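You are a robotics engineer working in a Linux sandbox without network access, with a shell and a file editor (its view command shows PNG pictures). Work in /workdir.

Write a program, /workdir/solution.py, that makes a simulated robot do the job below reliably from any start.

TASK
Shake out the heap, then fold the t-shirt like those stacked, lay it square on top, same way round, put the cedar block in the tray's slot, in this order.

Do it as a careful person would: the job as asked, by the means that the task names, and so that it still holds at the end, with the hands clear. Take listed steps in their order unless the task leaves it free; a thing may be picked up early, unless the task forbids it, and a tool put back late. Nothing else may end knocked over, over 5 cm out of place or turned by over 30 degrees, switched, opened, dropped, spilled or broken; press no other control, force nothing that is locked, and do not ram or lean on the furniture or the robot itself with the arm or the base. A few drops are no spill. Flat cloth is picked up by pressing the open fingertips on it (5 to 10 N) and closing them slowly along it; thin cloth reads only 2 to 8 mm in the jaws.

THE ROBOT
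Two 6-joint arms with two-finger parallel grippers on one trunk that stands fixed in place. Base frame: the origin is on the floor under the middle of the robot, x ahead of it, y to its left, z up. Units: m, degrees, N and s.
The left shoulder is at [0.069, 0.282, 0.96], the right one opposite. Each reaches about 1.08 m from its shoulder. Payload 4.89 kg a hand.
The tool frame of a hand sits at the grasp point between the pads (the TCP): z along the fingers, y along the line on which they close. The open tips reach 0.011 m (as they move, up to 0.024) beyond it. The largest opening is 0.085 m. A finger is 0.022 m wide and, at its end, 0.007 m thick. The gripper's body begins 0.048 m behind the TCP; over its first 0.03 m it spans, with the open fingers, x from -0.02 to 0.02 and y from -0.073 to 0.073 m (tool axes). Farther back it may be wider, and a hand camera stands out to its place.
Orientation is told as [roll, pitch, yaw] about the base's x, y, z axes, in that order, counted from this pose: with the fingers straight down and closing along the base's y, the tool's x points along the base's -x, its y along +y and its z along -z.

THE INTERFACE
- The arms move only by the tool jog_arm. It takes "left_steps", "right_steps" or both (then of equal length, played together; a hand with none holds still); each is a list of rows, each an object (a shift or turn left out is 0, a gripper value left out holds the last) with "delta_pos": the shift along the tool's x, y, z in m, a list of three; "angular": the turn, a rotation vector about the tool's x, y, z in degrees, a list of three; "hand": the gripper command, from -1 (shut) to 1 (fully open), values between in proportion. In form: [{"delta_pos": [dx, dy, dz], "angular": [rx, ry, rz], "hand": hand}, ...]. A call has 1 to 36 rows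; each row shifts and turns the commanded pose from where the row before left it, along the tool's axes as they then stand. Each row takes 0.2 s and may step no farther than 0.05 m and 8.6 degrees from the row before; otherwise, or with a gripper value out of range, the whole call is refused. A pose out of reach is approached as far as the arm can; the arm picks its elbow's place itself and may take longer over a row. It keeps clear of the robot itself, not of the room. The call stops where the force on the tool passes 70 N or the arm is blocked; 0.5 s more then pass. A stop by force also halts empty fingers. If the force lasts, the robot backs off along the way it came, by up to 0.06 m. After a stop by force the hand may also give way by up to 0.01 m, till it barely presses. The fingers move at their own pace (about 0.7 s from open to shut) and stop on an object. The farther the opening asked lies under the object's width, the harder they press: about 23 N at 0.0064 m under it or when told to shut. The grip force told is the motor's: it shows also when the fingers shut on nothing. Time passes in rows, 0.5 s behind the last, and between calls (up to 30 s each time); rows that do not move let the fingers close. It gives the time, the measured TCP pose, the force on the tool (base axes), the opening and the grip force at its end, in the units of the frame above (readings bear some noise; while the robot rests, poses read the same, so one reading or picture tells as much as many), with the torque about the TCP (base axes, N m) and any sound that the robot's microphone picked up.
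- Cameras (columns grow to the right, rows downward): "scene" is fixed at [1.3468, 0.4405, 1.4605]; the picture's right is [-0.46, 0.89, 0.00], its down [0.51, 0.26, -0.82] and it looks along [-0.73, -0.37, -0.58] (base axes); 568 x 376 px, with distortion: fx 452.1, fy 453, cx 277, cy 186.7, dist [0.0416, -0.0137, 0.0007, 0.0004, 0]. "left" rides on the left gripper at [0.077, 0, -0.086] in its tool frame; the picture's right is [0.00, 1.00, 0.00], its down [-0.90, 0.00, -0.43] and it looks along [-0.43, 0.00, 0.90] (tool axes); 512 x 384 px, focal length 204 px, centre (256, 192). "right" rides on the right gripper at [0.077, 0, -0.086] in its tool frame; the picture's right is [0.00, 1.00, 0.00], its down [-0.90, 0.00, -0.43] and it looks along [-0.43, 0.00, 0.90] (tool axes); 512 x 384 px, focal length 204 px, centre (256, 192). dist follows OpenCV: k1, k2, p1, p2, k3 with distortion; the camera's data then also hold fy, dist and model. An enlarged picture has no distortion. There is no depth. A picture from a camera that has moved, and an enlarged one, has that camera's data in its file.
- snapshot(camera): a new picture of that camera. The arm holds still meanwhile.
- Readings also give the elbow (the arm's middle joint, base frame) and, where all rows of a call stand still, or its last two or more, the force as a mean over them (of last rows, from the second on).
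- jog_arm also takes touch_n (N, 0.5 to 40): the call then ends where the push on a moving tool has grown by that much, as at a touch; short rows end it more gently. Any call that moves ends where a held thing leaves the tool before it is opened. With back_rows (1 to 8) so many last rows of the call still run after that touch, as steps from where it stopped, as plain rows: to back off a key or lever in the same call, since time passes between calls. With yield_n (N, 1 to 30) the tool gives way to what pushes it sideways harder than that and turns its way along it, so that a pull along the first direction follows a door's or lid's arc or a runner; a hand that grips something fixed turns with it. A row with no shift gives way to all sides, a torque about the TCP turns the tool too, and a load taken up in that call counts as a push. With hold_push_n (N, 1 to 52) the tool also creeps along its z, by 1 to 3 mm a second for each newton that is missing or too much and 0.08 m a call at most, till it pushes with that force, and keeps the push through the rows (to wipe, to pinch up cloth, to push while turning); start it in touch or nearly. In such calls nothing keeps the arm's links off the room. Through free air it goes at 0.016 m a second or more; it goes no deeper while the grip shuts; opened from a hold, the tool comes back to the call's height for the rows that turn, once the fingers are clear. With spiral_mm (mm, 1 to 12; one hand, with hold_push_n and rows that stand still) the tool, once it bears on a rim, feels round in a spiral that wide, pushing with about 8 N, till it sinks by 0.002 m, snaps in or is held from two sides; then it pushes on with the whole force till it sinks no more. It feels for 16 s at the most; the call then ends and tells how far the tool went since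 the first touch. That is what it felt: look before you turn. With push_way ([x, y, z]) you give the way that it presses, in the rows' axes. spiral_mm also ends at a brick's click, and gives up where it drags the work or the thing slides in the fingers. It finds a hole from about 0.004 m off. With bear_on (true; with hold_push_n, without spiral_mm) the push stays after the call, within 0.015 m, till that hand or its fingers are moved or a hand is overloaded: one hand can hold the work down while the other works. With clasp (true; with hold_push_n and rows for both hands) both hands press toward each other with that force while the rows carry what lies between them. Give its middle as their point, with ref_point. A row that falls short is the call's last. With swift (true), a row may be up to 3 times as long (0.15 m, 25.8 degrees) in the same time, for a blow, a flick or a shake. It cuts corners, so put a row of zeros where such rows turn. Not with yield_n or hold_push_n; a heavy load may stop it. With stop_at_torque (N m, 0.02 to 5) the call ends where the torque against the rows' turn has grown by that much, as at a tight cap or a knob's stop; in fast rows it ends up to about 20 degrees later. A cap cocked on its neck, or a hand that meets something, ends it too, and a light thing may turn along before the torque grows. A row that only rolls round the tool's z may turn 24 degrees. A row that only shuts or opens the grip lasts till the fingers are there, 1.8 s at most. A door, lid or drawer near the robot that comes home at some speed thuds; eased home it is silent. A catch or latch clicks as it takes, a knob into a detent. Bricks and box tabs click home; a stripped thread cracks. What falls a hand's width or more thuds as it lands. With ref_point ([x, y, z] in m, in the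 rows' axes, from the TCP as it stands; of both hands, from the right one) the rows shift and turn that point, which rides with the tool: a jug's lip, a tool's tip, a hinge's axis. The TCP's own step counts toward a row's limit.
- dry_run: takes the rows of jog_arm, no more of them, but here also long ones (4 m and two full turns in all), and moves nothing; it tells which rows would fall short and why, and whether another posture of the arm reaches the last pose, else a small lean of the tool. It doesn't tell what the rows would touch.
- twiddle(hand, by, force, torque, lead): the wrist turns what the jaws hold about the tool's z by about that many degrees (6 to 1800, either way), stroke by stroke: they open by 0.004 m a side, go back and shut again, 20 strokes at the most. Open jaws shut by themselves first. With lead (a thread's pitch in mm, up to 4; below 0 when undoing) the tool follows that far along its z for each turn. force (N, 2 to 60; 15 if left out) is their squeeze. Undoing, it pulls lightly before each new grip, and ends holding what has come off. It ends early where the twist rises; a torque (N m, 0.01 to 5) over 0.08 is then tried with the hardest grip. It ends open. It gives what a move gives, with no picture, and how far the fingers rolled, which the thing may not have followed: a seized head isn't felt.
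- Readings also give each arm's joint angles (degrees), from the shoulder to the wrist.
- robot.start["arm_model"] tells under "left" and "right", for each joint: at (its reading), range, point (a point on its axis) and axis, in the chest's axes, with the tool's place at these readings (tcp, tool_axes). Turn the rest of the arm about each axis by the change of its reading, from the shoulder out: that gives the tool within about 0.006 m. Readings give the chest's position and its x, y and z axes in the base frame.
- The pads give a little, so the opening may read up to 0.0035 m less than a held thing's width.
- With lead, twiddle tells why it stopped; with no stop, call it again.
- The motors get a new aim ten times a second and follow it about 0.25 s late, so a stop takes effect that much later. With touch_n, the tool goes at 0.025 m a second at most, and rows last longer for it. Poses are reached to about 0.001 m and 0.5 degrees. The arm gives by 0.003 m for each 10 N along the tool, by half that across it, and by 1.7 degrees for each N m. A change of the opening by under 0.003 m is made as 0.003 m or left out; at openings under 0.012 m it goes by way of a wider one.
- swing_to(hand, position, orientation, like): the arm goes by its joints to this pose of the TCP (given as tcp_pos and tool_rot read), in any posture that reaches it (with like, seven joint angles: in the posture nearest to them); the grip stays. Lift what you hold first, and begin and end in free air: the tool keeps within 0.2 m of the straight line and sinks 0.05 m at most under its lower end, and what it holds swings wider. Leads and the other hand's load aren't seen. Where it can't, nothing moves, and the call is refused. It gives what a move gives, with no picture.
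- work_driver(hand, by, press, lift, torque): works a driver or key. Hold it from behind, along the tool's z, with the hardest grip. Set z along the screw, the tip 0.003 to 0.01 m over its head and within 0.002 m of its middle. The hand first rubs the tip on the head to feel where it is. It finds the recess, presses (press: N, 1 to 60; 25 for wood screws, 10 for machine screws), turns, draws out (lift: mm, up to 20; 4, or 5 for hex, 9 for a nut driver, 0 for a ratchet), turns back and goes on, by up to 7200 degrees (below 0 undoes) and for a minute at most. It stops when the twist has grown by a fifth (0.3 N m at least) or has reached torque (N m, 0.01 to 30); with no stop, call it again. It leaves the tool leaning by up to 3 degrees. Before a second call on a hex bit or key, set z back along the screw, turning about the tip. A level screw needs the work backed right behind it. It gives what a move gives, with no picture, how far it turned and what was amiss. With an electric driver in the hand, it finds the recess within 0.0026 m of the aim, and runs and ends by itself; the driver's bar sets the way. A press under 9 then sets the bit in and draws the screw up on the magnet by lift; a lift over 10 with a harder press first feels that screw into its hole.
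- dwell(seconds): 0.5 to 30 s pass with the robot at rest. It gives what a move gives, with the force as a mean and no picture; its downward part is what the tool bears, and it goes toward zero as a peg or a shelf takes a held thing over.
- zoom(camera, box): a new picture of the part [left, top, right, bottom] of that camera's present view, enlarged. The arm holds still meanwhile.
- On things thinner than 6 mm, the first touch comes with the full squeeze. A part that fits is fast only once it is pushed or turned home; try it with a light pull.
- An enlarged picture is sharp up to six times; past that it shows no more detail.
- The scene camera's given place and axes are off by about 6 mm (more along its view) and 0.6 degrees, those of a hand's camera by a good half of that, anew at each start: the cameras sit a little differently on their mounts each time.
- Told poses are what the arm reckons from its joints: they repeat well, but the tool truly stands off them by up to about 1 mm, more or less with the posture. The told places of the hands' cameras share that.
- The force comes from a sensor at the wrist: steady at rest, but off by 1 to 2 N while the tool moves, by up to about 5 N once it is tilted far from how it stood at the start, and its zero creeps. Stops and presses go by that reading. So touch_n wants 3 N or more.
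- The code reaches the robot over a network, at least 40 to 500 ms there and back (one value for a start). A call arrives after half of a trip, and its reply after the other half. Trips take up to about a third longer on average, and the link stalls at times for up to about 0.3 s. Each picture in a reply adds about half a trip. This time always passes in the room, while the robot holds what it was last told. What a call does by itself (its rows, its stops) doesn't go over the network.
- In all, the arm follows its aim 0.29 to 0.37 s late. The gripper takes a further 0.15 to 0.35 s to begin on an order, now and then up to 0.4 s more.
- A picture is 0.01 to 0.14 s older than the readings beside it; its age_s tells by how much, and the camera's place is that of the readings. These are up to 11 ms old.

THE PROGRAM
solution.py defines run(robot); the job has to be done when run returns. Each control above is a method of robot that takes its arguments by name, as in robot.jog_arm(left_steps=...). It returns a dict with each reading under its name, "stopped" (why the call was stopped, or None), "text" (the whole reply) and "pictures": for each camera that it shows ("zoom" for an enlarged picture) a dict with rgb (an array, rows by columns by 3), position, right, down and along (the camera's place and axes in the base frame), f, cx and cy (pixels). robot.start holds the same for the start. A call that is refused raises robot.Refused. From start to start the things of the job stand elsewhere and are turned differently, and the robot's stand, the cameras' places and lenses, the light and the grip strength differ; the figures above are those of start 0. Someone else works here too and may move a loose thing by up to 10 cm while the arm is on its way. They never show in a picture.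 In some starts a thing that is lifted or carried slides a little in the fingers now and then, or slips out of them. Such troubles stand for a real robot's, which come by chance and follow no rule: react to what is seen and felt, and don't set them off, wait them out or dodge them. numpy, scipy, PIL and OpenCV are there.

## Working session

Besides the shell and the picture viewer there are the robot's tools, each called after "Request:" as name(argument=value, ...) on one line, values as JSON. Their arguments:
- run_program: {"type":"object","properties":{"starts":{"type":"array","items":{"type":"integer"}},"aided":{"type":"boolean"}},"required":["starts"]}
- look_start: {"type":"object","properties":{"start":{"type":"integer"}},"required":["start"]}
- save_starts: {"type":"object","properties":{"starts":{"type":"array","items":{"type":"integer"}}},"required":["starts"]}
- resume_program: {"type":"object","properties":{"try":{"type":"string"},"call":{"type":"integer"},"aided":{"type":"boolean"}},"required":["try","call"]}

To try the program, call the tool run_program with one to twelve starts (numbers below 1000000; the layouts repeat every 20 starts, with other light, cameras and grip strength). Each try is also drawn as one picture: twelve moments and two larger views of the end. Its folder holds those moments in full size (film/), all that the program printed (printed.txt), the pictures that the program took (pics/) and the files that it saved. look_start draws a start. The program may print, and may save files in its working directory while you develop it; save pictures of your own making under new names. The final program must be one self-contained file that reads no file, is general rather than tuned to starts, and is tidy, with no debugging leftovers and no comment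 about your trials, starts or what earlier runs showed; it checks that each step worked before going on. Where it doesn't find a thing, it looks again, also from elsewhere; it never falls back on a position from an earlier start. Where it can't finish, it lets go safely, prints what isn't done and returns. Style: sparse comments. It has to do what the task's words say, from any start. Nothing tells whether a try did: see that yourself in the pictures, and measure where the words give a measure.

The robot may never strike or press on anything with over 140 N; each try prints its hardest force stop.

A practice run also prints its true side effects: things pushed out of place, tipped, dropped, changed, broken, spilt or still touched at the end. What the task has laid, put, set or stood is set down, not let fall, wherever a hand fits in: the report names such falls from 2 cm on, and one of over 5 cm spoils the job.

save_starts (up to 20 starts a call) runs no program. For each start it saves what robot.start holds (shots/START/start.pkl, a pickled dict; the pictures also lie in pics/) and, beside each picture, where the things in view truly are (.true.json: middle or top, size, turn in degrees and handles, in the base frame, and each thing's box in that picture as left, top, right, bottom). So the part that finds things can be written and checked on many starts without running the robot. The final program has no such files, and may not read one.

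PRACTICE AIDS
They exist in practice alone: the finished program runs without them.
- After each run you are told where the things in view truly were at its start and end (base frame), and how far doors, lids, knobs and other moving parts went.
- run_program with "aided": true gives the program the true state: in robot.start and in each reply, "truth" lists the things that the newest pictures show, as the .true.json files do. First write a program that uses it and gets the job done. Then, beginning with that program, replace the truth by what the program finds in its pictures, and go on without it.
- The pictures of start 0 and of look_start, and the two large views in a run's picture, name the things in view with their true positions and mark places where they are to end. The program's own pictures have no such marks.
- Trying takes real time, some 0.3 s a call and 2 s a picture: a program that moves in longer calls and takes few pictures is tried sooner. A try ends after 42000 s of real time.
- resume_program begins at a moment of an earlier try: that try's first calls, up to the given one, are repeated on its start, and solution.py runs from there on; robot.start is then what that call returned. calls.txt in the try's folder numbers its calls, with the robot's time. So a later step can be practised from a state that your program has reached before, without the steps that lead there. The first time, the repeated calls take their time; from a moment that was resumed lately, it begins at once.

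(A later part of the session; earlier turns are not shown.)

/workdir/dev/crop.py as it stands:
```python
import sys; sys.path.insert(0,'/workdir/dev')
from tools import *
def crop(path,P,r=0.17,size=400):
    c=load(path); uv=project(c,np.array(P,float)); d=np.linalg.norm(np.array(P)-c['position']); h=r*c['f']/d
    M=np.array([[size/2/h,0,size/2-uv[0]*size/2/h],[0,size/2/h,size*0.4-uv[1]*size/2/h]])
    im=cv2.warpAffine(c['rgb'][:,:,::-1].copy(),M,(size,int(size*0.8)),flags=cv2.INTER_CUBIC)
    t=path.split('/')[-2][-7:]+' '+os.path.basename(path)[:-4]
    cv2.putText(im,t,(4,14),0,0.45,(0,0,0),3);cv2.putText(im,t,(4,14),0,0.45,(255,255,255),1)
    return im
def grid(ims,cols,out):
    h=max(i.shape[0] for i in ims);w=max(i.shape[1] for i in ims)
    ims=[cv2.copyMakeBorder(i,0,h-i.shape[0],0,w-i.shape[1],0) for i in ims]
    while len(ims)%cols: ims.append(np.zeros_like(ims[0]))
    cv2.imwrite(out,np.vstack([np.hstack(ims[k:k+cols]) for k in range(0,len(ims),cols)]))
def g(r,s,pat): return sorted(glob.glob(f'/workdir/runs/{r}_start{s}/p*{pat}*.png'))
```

```bash
cd /workdir; for n in 19 0 1 2 3 7; do echo == $n; grep -E "^(STATE|TROUBLE|FOLD|TRAY|STACKED)" -A1 runs/013_start$n/log.txt | grep -vE "^(#|--|   #|     [T!])" | cut -c1-260; done
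```

```text
== 19
STATE misfit 32.732 area 0.021 flat True origin [0.716, 0.179] d [-0.075, -0.997] front True sh False hem False off [0.084, 0.306, 0.226, 0.269] False
STATE misfit 4.824 area 0.077 flat False origin [0.474, 0.053] d [0.997, 0.072] front False sh False hem True off [0.098, 0.005, 0.007, 0.001] False
STATE misfit 5.366 area 0.117 flat True origin [0.601, 0.045] d [1.0, 0.008] front False sh True hem True off [0.003, 0.001, 0.005, 0.038] True
FOLD held left [-0.011, -0.013, -0.016] -0.004
FOLD held right [-0.001, -0.005, -0.009] 0.005
FOLD held right [-0.005, -0.007, -0.011] 0.002
FOLD sides [[-0.011, -0.013, -0.016, -0.014, -0.019, -0.021], [-0.003, -0.005, -0.007, -0.008, -0.01, -0.015]]
FOLD cross [0.189, 0.165] 0.961 0.468
TRAY [-0.03, -0.196] ([0.765, 0.545], 4.5) ([0.78, 0.396], 4.5)
TRAY [-0.0, -0.004] ([0.737, 0.352], 3.0) ([0.75, 0.201], 3.5)
STACKED [-0.101, -0.091] [0.091, 0.084] [-0.105, -0.099] [0.101, 0.097] [0.011, 0.004] [0.357, 0.342, 0.749, 0.286] ([0.737, 0.352], 3.0) [0.199, 0.184]
== 0
STATE misfit 33.242 area 0.022 flat True origin [0.684, -0.228] d [0.284, 0.959] front True sh False hem False off [0.259, 0.11, 0.127, 0.275] False
STATE misfit 3.626 area 0.077 flat False origin [0.5, 0.047] d [0.996, -0.093] front True sh False hem True off [0.113, 0.003, 0.005, 0.015] False
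STATE misfit 8.582 area 0.109 flat True origin [0.634, 0.084] d [0.997, -0.072] front False sh True hem True off [0.002, 0.01, 0.003, 0.061] True
FOLD held left [0.005, 0.005, -0.0] 0.012
FOLD held left [-0.007, -0.006, -0.008] 0.001
FOLD held right [-0.01, -0.011, -0.012] -0.003
FOLD sides [[-0.008, -0.008, -0.008, -0.008, -0.014, -0.014], [-0.004, -0.011, -0.013, -0.014, -0.017, -0.03]]
FOLD cross [0.188, 0.167] 0.972 -4.116
TRAY [-0.065, -0.171] ([0.782, 0.549], -3.5) ([0.774, 0.401], -4.0)
TRAY [-0.005, -0.002] ([0.719, 0.384], -4.5) ([0.71, 0.234], -4.5)
STACKED [-0.09, -0.09] [0.101, 0.093] [-0.092, -0.097] [0.107, 0.102] [0.016, -0.007] [0.351, 0.26, 0.578, 0.406] ([0.719, 0.384], -4.5) [0.197, 0.182]
== 1
STATE misfit 32.613 area 0.022 flat True origin [1.138, 0.159] d [-0.998, -0.07] front True sh False hem False off [0.246, 0.106, 0.132, 0.29] False
STATE misfit 3.848 area 0.075 flat False origin [0.472, 0.023] d [0.991, 0.135] front False sh False hem True off [0.099, 0.006, 0.003, 0.003] False
STATE misfit 3.707 area 0.116 flat True origin [0.603, 0.046] d [1.0, 0.008] front False sh True hem True off [0.002, 0.001, 0.005, 0.018] True
FOLD held left [-0.001, -0.007, -0.012] 0.004
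FOLD held left [-0.003, -0.007, -0.012] 0.003
FOLD held right [0.005, 0.007, 0.006] 0.015
FOLD held right [-0.009, -0.004, -0.004] 0.003
FOLD sides [[-0.001, -0.007, -0.012, -0.014, -0.023, -0.027], [-0.009, -0.004, -0.004, -0.004, -0.003, -0.003]]
FOLD cross [0.184, 0.179] 0.963 0.446
TRAY [-0.025, -0.167] ([0.75, 0.525], 6.0) ([0.771, 0.374], 6.5)
TRAY [-0.0, -0.001] ([0.726, 0.358], 6.0) ([0.745, 0.207], 6.0)
STACKED [-0.1, -0.089] [0.088, 0.095] [-0.104, -0.093] [0.099, 0.102] [0.012, 0.001] [0.449, 0.42, 0.628, 0.305] ([0.726, 0.358], 6.0) [0.199, 0.182]
== 2
STATE misfit 33.367 area 0.022 flat True origin [1.008, 0.339] d [-0.353, -0.936] front True sh False hem False off [0.251, 0.115, 0.13, 0.216] False
STATE misfit 3.644 area 0.078 flat False origin [0.491, 0.031] d [0.998, -0.069] front True sh False hem True off [0.116, 0.006, 0.005, 0.022] False
STATE misfit 4.979 area 0.108 flat False origin [0.622, 0.053] d [1.0, -0.007] front False sh True hem False off [0.007, 0.003, 0.001, 0.025] True
FOLD held left [-0.003, 0.001, 0.001] 0.008
FOLD held left [-0.004, -0.005, -0.005] 0.004
FOLD held right [-0.009, -0.01, -0.014] -0.002
FOLD sides [[-0.003, -0.003, -0.001, 0.001, 0.006, 0.0], [-0.003, -0.008, -0.01, -0.018, -0.037, -0.057]]
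FOLD cross [0.186, 0.178] 0.933 -0.386
TRAY [-0.035, -0.185] ([0.77, 0.546], -1.5) ([0.769, 0.396], -1.5)
TRAY [-0.0, -0.002] ([0.735, 0.362], -0.5) ([0.735, 0.212], -1.0)
STACKED [-0.103, -0.093] [0.094, 0.086] [-0.127, -0.098] [0.107, 0.094] [0.002, -0.014] [0.204, 0.106, 1.382, 0.72] ([0.735, 0.362], -0.5) [0.196, 0.182]
== 3
STATE misfit 32.78 area 0.022 flat True origin [0.681, -0.226] d [0.286, 0.958] front True sh False hem False off [0.259, 0.11, 0.127, 0.273] False
STATE misfit 9.46 area 0.072 flat False origin [0.517, 0.064] d [0.989, -0.15] front False sh False hem True off [0.077, 0.003, 0.003, 0.028] False
STATE misfit 5.415 area 0.114 flat True origin [0.603, 0.066] d [0.999, -0.039] front True sh True hem True off [0.003, 0.003, 0.003, 0.041] False
STATE misfit 5.626 area 0.113 flat True origin [0.621, 0.051] d [0.999, 0.037] front False sh True hem True off [0.003, 0.01, 0.003, 0.048] True
FOLD held left [0.006, 0.005, 0.004] 0.014
FOLD held left [-0.004, -0.002, -0.002] 0.006
FOLD held left [-0.008, -0.007, -0.007] 0.001
FOLD held right [0.012, 0.012, 0.006] 0.019
FOLD held right [-0.006, -0.008, -0.008] 0.002
FOLD sides [[-0.01, -0.007, -0.007, -0.001, -0.0, -0.002], [-0.008, -0.008, -0.011, -0.01, -0.014, -0.021]]
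FOLD cross [0.189, 0.178] 0.955 2.136
TRAY [-0.04, -0.158] ([0.76, 0.537], -7.5) ([0.742, 0.388], -8.0)
TRAY [-0.0, -0.005] ([0.721, 0.384], -8.0) ([0.704, 0.236], -8.0)
STACKED [-0.091, -0.103] [0.099, 0.101] [-0.095, -0.116] [0.106, 0.108] [0.015, -0.012] [0.515, 0.938, 0.765, 0.612] ([0.721, 0.384], -8.0) [0.197, 0.181]
== 7
STATE misfit 32.532 area 0.022 flat True origin [1.141, 0.169] d [-0.995, -0.097] front True sh False hem False off [0.244, 0.107, 0.13, 0.287] False
STATE misfit 6.339 area 0.07 flat False origin [0.478, 0.069] d [0.999, 0.047] front False sh False hem True off [0.081, 0.009, 0.003, 0.041] False
STATE misfit 6.153 area 0.114 flat True origin [0.606, 0.051] d [1.0, 0.003] front False sh True hem True off [0.006, 0.003, 0.007, 0.042] True
FOLD held left [-0.002, -0.004, -0.01] 0.005
FOLD held left [-0.006, -0.008, -0.01] 0.001
TROUBLE a hand got no hold of the cloth
STATE misfit 4.309 area 0.086 flat False origin [0.607, 0.054] d [1.0, -0.011] front None sh False hem False off [0.003, 0.009, 0.054, 0.088] False
STATE misfit 1.929 area 0.073 flat False origin [0.59, 0.262] d [0.388, -0.922] front True sh False hem False off [0.043, 0.001, 0.053, 0.012] False
STATE misfit 6.981 area 0.066 flat False origin [0.805, 0.209] d [-0.711, -0.704] front None sh True hem False off [0.003, 0.038, 0.088, 0.025] False
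STATE misfit 11.799 area 0.089 flat False origin [0.816, -0.21] d [0.025, 1.0] front None sh False hem False off [0.098, 0.031, 0.037, 0.071] False
STATE misfit 5.704 area 0.065 flat False origin [0.788, 0.201] d [-0.669, -0.744] front True sh False hem False off [0.005, 0.029, 0.076, 0.028] False
```

```bash
cd /workdir/dev; cat v2.py v3.py; python3 v2.py 013:19 013:0 013:1 013:2 013:3 013:7
```

```text
from crop import *
import sys
rows=[]
for a in sys.argv[1:]:
    r,s=a.split(':')
    fs=sorted(glob.glob(f'/workdir/runs/{r}_start{s}/p*.png'))
    k=[i for i,f in enumerate(fs) if 'fold1_z' in f]
    if not k: continue
    k=k[0]
    st=[f for f in fs[:k] if 'state_z' in f][-1]
    sel=[st,fs[k]]+[([f for f in fs[k:] if t in f] or [None])[0] for t in ('fold2_z','fold3_z')]
    for f in sel:
        if f is None: rows.append(np.zeros((10,10,3),np.uint8)); continue
        im=ortho(load(f),0.857,0.58,1.04,-0.2,0.3,0.0013)
        t=f'{a} '+os.path.basename(f)[:-4]
        cv2.putText(im,t,(34,28),0,0.45,(0,0,0),3);cv2.putText(im,t,(34,28),0,0.45,(255,255,255),1); rows.append(im)
grid(rows,4,'a.png')
from crop import *
import sys,re
ims=[]
for a in sys.argv[1:]:
    r,s=a.split(':')
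    log=open(f'/workdir/runs/{r}_start{s}/log.txt').read().split('\n')
    tr=[l for l in log if l.startswith('TRAY')][-1]; t=[float(x) for x in re.findall(r'-?\d+\.\d+',tr)]
    P=(t[2],t[3],0.92)
    for pat in ('pilelaid','stacked_scene'):
        ims.append(crop(g(r,s,pat)[-1],P,0.2,400))
    fs=sorted(glob.glob(f'/workdir/runs/{r}_start{s}/p*.png')); k=[i for i,f in enumerate(fs) if 'stacked_z' in f][-1]
    im=ortho(load(fs[k-1]),0.925,P[0]-0.16,P[0]+0.16,P[1]-0.2,P[1]+0.2,0.001); ims.append(im)
    ims.append(cv2.resize(cv2.imread(fs[k]),(427,320)))
grid(ims,4,'a.png')
```

View /workdir/dev/a.png

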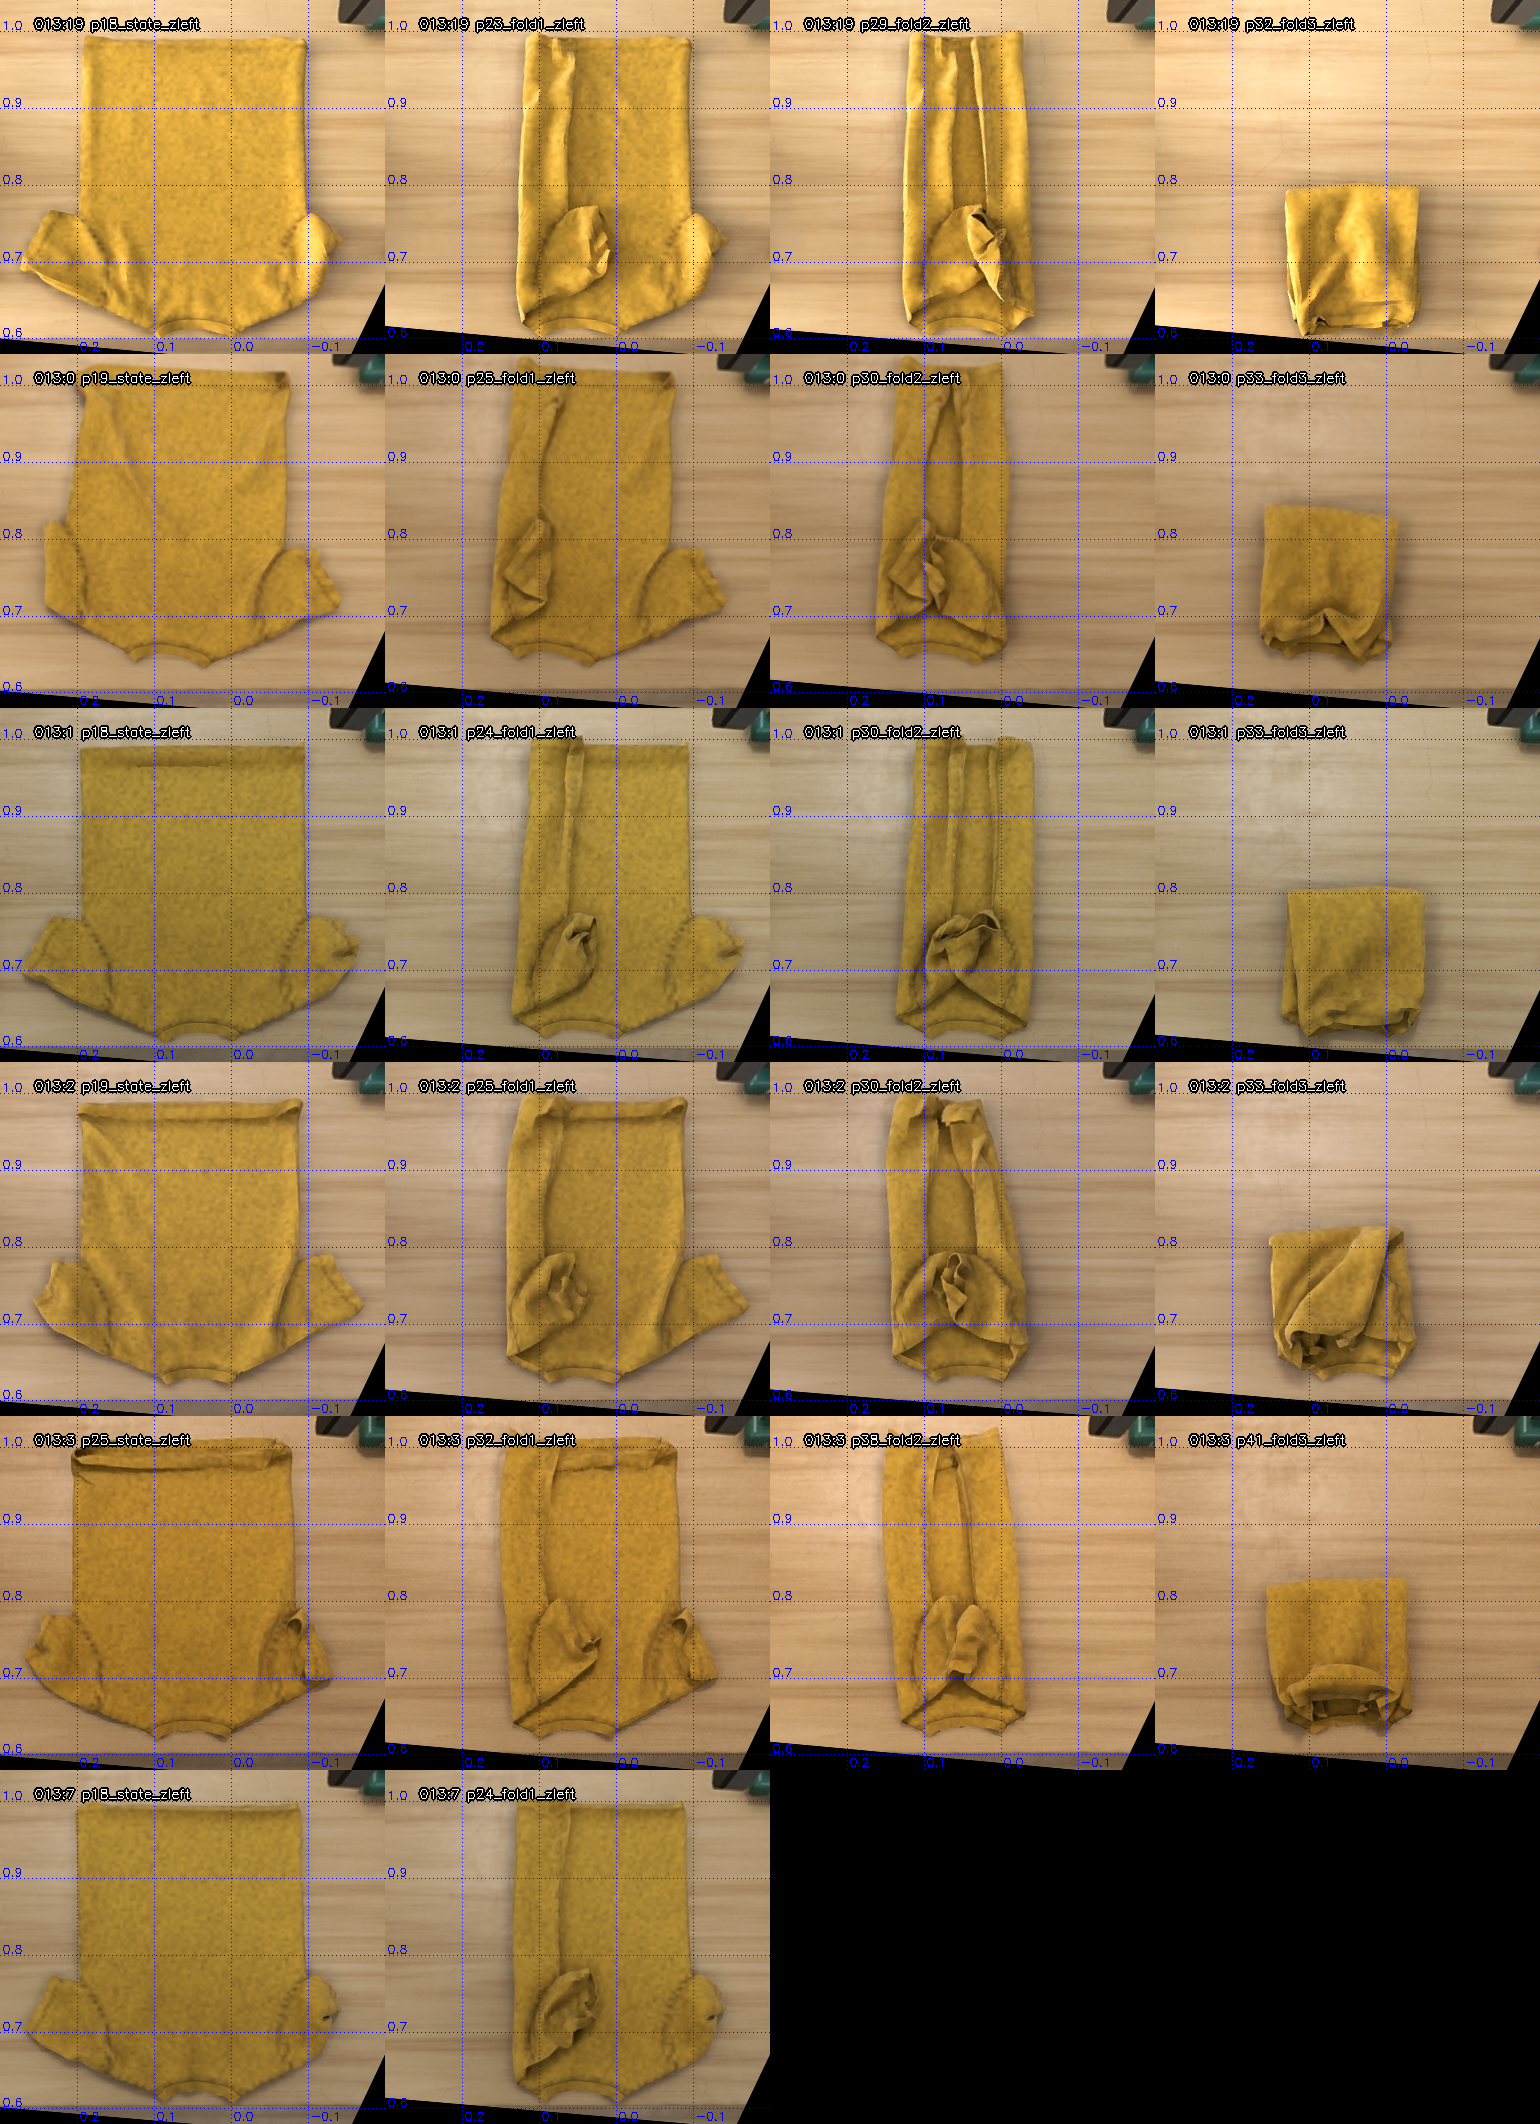

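```bash
cd /workdir/dev; python3 v3.py 013:19 013:0 013:1 013:2 013:3; grep -n "FOLD held left" -A40 /workdir/runs/013_start7/log.txt | cut -c1-250 | head -70
```

```text
72:FOLD held left [-0.002, -0.004, -0.01] 0.005
73-#50 jog_arm n=1 t=100.8 real=19   | r [0.716, 0.031, 0.887] [47, -17, -18] F[0.8, -0.3, -2.3] g0.0021
74-     T [[0.982, 0.073, 0.869], [0.992, -0.087, 0.854], [0.736, -0.117, 0.851], [0.707, 0.056, 0.882]] [0.621, 0.046, 0.852] 0.73 0.887
75-   #51 pic p22_look_left
76:FOLD held left [-0.006, -0.008, -0.01] 0.001
77-#52 jog_arm n=11 t=104.8 real=32  {'swift': True} | l [0.719, 0.121, 1.25] [0, -5, -5] F[0.3, -0.3, -0.5] g0.0847 | r [0.601, -0.251, 1.179] [0, -10, 20] F[0.1, 0.6, -0.5] g0.0851
78-     T [[0.982, 0.072, 0.869], [0.992, -0.087, 0.854], [0.736, -0.117, 0.851], [0.713, 0.037, 0.88]] [0.621, 0.046, 0.852] 0.72 0.881
79-   #53 pic p23_look_left
80-   #54 pic p24_fold1_zleft
81-   #55 pic p25_look_left
82-#56 jog_arm n=8 t=107.3 real=6  {'swift': True} | l [0.709, -0.117, 0.937] [0, -35, 0] F[0.8, -0.6, -1.3] g0.0325 | r [0.932, -0.096, 0.953] [0, -28, 16] F[0.3, -0.1, -0.9] g0.0319
83-     ! right hand out of reach, approached as far as the arm can: row 5 (row 5: the arm would meet the other arm; short by 0.032 m and 1.0 degrees)
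84-#57 jog_arm n=5 t=109.1 real=6   | l [0.709, -0.117, 1.037] [0, -35, 0] F[1.5, -1.0, -1.8] g0.0325 | r [0.931, -0.095, 1.053] [0, -29, 16] F[0.0, 0.4, -1.1] g0.0319
85-#58 jog_arm n=4 t=111.3 real=6  {'swift': True} | l [0.72, 0.12, 1.25] [0, -5, -5] F[-0.1, -0.2, -0.9] g0.0851 | r [0.601, -0.251, 1.18] [0, -10, 20] F[0.2, 0.7, -0.2] g0.0847
86-   #59 pic p26_look_left
87-#60 jog_arm n=8 t=113.3 real=6  {'swift': True} | l [0.708, -0.118, 0.938] [0, -35, 0] F[1.0, -0.7, -1.3] g0.0315 | r [0.935, -0.095, 0.95] [0, -28, 15] F[0.2, 0.5, -1.1] g0.0325
88-     ! right hand out of reach, approached as far as the arm can: row 5 (row 5: the arm would meet the other arm; short by 0.027 m and 1.0 degrees)
89-#61 jog_arm n=5 t=115.0 real=6   | l [0.709, -0.118, 1.037] [0, -35, 0] F[0.8, -0.9, -1.8] g0.0315 | r [0.934, -0.095, 1.05] [0, -29, 15] F[0.3, 0.1, -1.3] g0.0325
90-#62 jog_arm n=4 t=117.2 real=6  {'swift': True} | l [0.72, 0.119, 1.251] [0, -5, -5] F[0.4, -0.5, -0.4] g0.0851 | r [0.6, -0.249, 1.182] [0, -10, 20] F[0.4, -0.2, -0.4] g0.0851
91-   #63 pic p27_look_left
92-#64 jog_arm n=8 t=119.2 real=6  {'swift': True} | l [0.711, -0.116, 0.937] [1, -35, 0] F[0.5, -0.7, -1.3] g0.0319 | r [0.933, -0.095, 0.952] [0, -28, 16] F[0.9, -0.2, -1.0] g0.0315
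93-     ! right hand out of reach, approached as far as the arm can: row 5 (row 5: the arm would meet the other arm; short by 0.03 m and 1.0 degrees)
94-#65 jog_arm n=5 t=121.1 real=6   | l [0.71, -0.115, 1.036] [0, -35, 0] F[1.0, -1.1, -1.7] g0.0319 | r [0.932, -0.095, 1.052] [0, -29, 16] F[0.2, 0.2, -0.9] g0.0315
95-TROUBLE a hand got no hold of the cloth
96-#66 jog_arm n=3 t=122.8 real=6   | l [0.71, -0.115, 1.05] [0, -35, 0] F[1.0, -0.7, -1.5] g0.0500 | r [0.932, -0.095, 1.053] [0, -29, 16] F[0.2, 0.3, -1.4] g0.0507
97-#67 jog_arm n=4 t=123.5 real=2 stopped in row 1 (left hand): the arm was blocked (arm near  {'swift': True} | l [0.71, -0.115, 1.05] [0, -35, 0] F[0.8, -0.8, -1.7] g0.0673 | r [0.932, -0.095, 1.052] [0, -29, 16] F[0.4, 0.2, -1.1] g0.0600
98-     ! left hand out of reach, approached as far as the arm can: row 1 (row 1: the arm would meet the other arm; short by 0.068 m and 7.0 degrees)
99-     ! right hand out of reach, approached as far as the arm can: row 1 (row 1: the arm would meet the other arm; short by 0.086 m and 4.0 degrees)
100-     ! stops so far: 1
101-     ! stopped in row 1 (left hand): the arm was blocked (arm near the other arm); the commanded pose is now the measured one
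102-#68 jog_arm n=4 t=125.2 real=5  {'swift': True} | l [0.719, 0.12, 1.25] [0, -5, -5] F[-0.1, 0.3, -0.1] g0.0851 | r [0.599, -0.25, 1.18] [0, -10, 20] F[0.5, 0.3, 0.1] g0.0851
103-     ! stops so far: 1
104-   #69 pic p28_look_left
105-   #70 pic p29_look_left
106-   #71 pic p30_state_zleft
107-STATE misfit 4.309 area 0.086 flat False origin [0.607, 0.054] d [1.0, -0.011] front None sh False hem False off [0.003, 0.009, 0.054, 0.088] False
108-#72 jog_arm n=8 t=128.4 real=13  {'swift': True} | l [0.631, 0.094, 0.88] [0, 0, -30] F[-0.4, 0.2, 0.0] g0.0452 | r [0.55, -0.35, 1.18] [0, 0, 0] F[-0.1, 0.3, 0.0] g0.0851
109-     ! stops so far: 1
110-     T [[0.982, 0.072, 0.869], [0.992, -0.087, 0.854], [0.736, -0.117, 0.851], [0.712, 0.036, 0.878]] [0.621, 0.046, 0.852] 0.73 0.881
111-#73 jog_arm n=9 t=132.5 real=92   | l [0.632, 0.094, 0.878] [0, 0, -30] F[1.1, -0.1, 5.8] g0.0029
112-     ! stops so far: 1
113-     T [[0.978, 0.076, 0.867], [0.989, -0.086, 0.854], [0.731, -0.116, 0.851], [0.718, 0.035, 0.887]] [0.627, 0.063, 0.853] 0.7 0.89
114-#74 jog_arm n=31 t=140.3 real=161  {'swift': True} | l [0.78, 0.278, 0.906] [0, -20, -90] F[-0.2, -0.6, -0.9] g0.0025 | r [0.55, -0.35, 1.18] [0, 0, 0] F[0.2, 0.1, 0.1] g0.0851
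115-     ! stops so far: 1
116-     T [[0.832, -0.059, 0.852], [0.849, -0.122, 0.857], [0.72, 0.048, 0.851], [0.882, 0.145, 0.857]] [0.768, 0.246, 0.871] 0.44 0.9
```

View /workdir/dev/a.png

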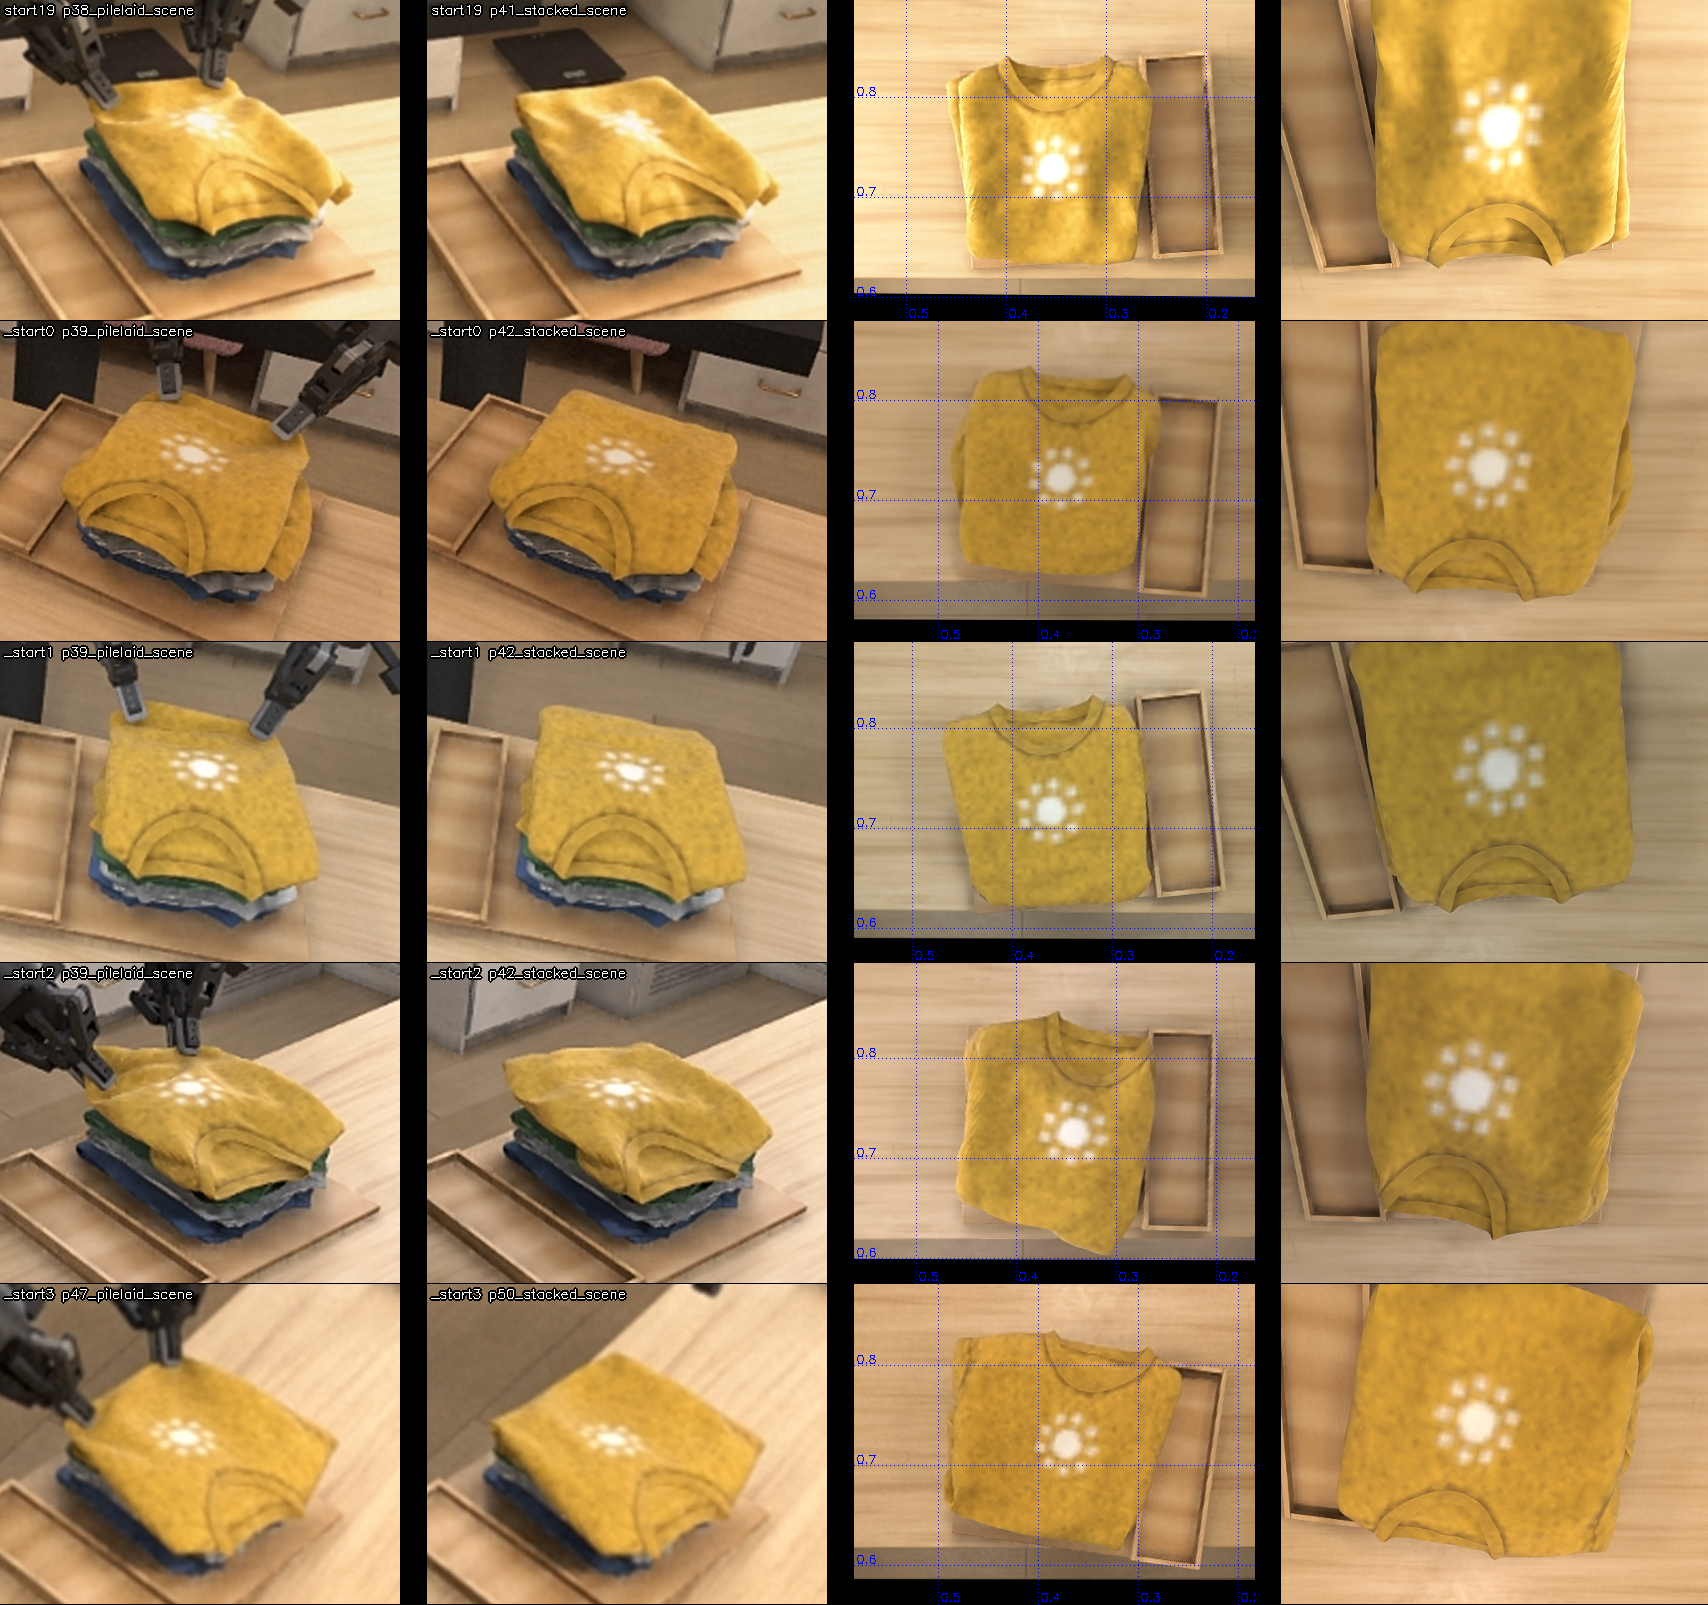

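```bash
cd /workdir/dev; cat crop.py; ls /workdir/runs/013_start2/*.png | xargs -n1 basename | tr '\n' ' '; echo; ls /workdir/runs/013_start3/*.png | xargs -n1 basename | tr '\n' ' '; echo; sed -n 60,130p core.py; grep -c "would meet" /workdir/runs/01[0-3]_start*/log.txt
```

```text
import sys; sys.path.insert(0,'/workdir/dev')
from tools import *
def crop(path,P,r=0.17,size=400):
    c=load(path); uv=project(c,np.array(P,float)); d=np.linalg.norm(np.array(P)-c['position']); h=r*c['f']/d
    M=np.array([[size/2/h,0,size/2-uv[0]*size/2/h],[0,size/2/h,size*0.4-uv[1]*size/2/h]])
    im=cv2.warpAffine(c['rgb'][:,:,::-1].copy(),M,(size,int(size*0.8)),flags=cv2.INTER_CUBIC)
    t=path.split('/')[-2][-7:]+' '+os.path.basename(path)[:-4]
    cv2.putText(im,t,(4,14),0,0.45,(0,0,0),3);cv2.putText(im,t,(4,14),0,0.45,(255,255,255),1)
    return im
def grid(ims,cols,out):
    h=max(i.shape[0] for i in ims);w=max(i.shape[1] for i in ims)
    ims=[cv2.copyMakeBorder(i,0,h-i.shape[0],0,w-i.shape[1],0) for i in ims]
    while len(ims)%cols: ims.append(np.zeros_like(ims[0]))
    cv2.imwrite(out,np.vstack([np.hstack(ims[k:k+cols]) for k in range(0,len(ims),cols)]))
def g(r,s,pat): return sorted(glob.glob(f'/workdir/runs/{r}_start{s}/p*{pat}*.png'))
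film.png p01_look_left.png p02_look_right.png p03_look_left.png p04_look_left.png p05_look_left.png p06_look_left.png p07_state_zleft.png p08_lifted_scene.png p09_hang_scene.png p10_look_left.png p11_look_left.png p12_state_zleft.png p13_look_left.png p14_lifted_scene.png p15_hang_scene.png p16_ahead_scene.png p17_look_left.png p18_look_left.png p19_state_zleft.png p20_look_left.png p21_over_scene.png p22_look_left.png p23_look_left.png p24_look_left.png p25_fold1_zleft.png p26_look_left.png p27_over_scene.png p28_look_right.png p29_look_left.png p30_fold2_zleft.png p31_look_left.png p32_over_scene.png p33_fold3_zleft.png p34_look_left.png p35_look_left.png p36_look_left.png p37_look_left.png p38_look_left.png p39_pilelaid_scene.png p40_look_left.png p41_stacked_zleft.png p42_stacked_scene.png p43_look_left.png p44_look_left.png p45_look_left.png p46_look_right.png p47_look_left.png p48_look_left.png p49_look_left.png p50_look_left.png p51_look_left.png p52_look_left.png 
film.png p01_look_left.png p02_look_right.png p03_look_left.png p04_look_left.png p05_look_left.png p06_look_left.png p07_state_zleft.png p08_lifted_scene.png p09_hang_scene.png p10_look_left.png p11_look_left.png p12_state_zleft.png p13_lifted_scene.png p14_hang_scene.png p15_ahead_scene.png p16_look_left.png p17_look_left.png p18_state_zleft.png p19_look_left.png p20_lifted_scene.png p21_hang_scene.png p22_ahead_scene.png p23_look_left.png p24_look_left.png p25_state_zleft.png p26_look_left.png p27_over_scene.png p28_look_left.png p29_look_left.png p30_look_left.png p31_look_left.png p32_fold1_zleft.png p33_look_left.png p34_over_scene.png p35_look_right.png p36_look_right.png p37_look_left.png p38_fold2_zleft.png p39_look_left.png p40_over_scene.png p41_fold3_zleft.png p42_look_left.png p43_look_left.png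 p44_look_left.png p45_look_left.png p46_look_left.png p47_pilelaid_scene.png p48_look_left.png p49_stacked_zleft.png p50_stacked_scene.png p51_look_left.png p52_look_left.png p53_look_left.png p54_look_right.png p55_look_left.png p56_look_right.png p57_look_left.png p58_look_left.png p59_look_left.png p60_look_left.png p61_look_left.png p62_look_left.png 
    return rpy(roll, -lean, yaw)


def tip_length(gap):
    """How far the fingertips stand beyond the TCP at this opening."""
    return math.sqrt(0.0575 ** 2 - (gap / 2 - 0.0055) ** 2) - 0.033


def clip_pose(hand, tilt, lean):
    """Jaws closing along x like a clip on an edge; the hand leans outwards and its fingers tilt ahead."""
    return Rotation.from_euler('y', -tilt, degrees=True).as_matrix() @ aim(-90 * SIDE[hand], lean)


def joints(hand, position, R):
    """The shoulder, the elbow and the three wrist joints at this pose."""
    shoulder, wrist = vec(0.06, 0.42 * SIDE[hand], 0.96), position - 0.242 * R[:, 2]
    dx, dy, _ = wrist - shoulder
    swing = math.atan2(dy, dx) + SIDE[hand] * math.asin(0.127 / math.hypot(dx, dy))
    lateral = vec(-math.sin(swing), math.cos(swing), 0)
    second = wrist - 0.1 * unit(np.cross(R[:, 2], lateral))
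    first = second + 0.127 * SIDE[hand] * lateral
    span, way = np.linalg.norm(first - shoulder), unit(first - shoulder)
    along = min(0.425, (0.425 ** 2 - 0.392 ** 2 + span ** 2) / (2 * span))
    elbow = shoulder + along * way + math.sqrt(0.425 ** 2 - along ** 2) * np.cross(way, lateral)
    return [shoulder, elbow, first, second, wrist]


def reaches(hand, position, R):
    """Whether the arm gets to this pose with some bend left in its elbow."""
    shoulder, _, first, _, _ = joints(hand, position, R)
    return np.linalg.norm(first - shoulder) < 0.806


def bulk(hand, position, R):
    """Balls that cover the forearm and the hand, as rows of centre and radius."""
    line = joints(hand, position, R)[1:] + [position - 0.09 * R[:, 2]]
    links = np.vstack([np.linspace(a, b, n) for a, b, n in zip(line, line[1:], (9, 3, 3, 4))])
    parts = np.array([(0, 0, 0.01), (0, 0.03, -0.03), (0, -0.03, -0.03), (0, 0.04, -0.07), (0, -0.04, -0.07), (0.075, 0, -0.09)])
    return np.vstack([np.c_[links, np.full(len(links), 0.05)], np.c_[position + parts @ R.T, np.full(len(parts), 0.025)]])


def clearance(a, b):
    return (np.linalg.norm(a[..., None, :3] - b[..., None, :, :3], axis=-1) - a[..., None, 3] - b[..., None, :, 3]).min()


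def tcp(tip, R):
    """The pose that puts the middle between the fingertips at this point."""
    return tip - 0.024 * R[:, 2], R


def postures(routes, yaws, least_lean=0):
    """For each hand a rotation near its yaw, leaning only about the closing line, with which the
    fingertips can follow their route while the arms keep apart."""
    options = []
    for hand, route in routes.items():
        radial = heading(route[0][:2] - vec(0.06, 0.42 * SIDE[hand]))
        options.append([])
        for turn, lean in itertools.product(range(-75, 76, 15), range(least_lean or -35, 41, 5)):
            R = aim(yaws[hand] + turn, lean)
            if abs(yaws[hand] + turn - radial) < 168 and all(reaches(hand, *tcp(p, R)) for p in route):
                cost = abs(lean - least_lean) + 2 * max(0, abs(lean) - 30) + abs(turn) + turn ** 2 / 60
                options[-1].append((cost, R, np.array([bulk(hand, *tcp(p, R)) for p in route])))
    for choice in sorted(itertools.product(*options), key=lambda c: sum(option[0] for option in c)):
        if len(choice) == 1 or clearance(choice[0][2], choice[1][2]) > 0.02:
            return {hand: option[1] for hand, option in zip(routes, choice)}
    raise Trouble('a point is out of reach')


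def turn_between(a, b):
    return Rotation.from_matrix(a.T @ b).as_rotvec(degrees=True)

/workdir/runs/010_start0/log.txt:0
/workdir/runs/010_start1/log.txt:0
/workdir/runs/010_start2/log.txt:0
/workdir/runs/010_start3/log.txt:0
/workdir/runs/010_start7/log.txt:0
/workdir/runs/010_start8/log.txt:0
/workdir/runs/011_start10/log.txt:0
/workdir/runs/011_start12/log.txt:0
/workdir/runs/011_start14/log.txt:0
/workdir/runs/011_start4/log.txt:0
/workdir/runs/011_start5/log.txt:0
/workdir/runs/011_start6/log.txt:0
/workdir/runs/012_start13/log.txt:0
/workdir/runs/012_start15/log.txt:0
/workdir/runs/012_start16/log.txt:0
/workdir/runs/012_start17/log.txt:0
/workdir/runs/012_start18/log.txt:0
/workdir/runs/012_start9/log.txt:0
/workdir/runs/013_start0/log.txt:0
/workdir/runs/013_start1/log.txt:0
/workdir/runs/013_start19/log.txt:0
/workdir/runs/013_start2/log.txt:0
/workdir/runs/013_start3/log.txt:0
/workdir/runs/013_start7/log.txt:5
```

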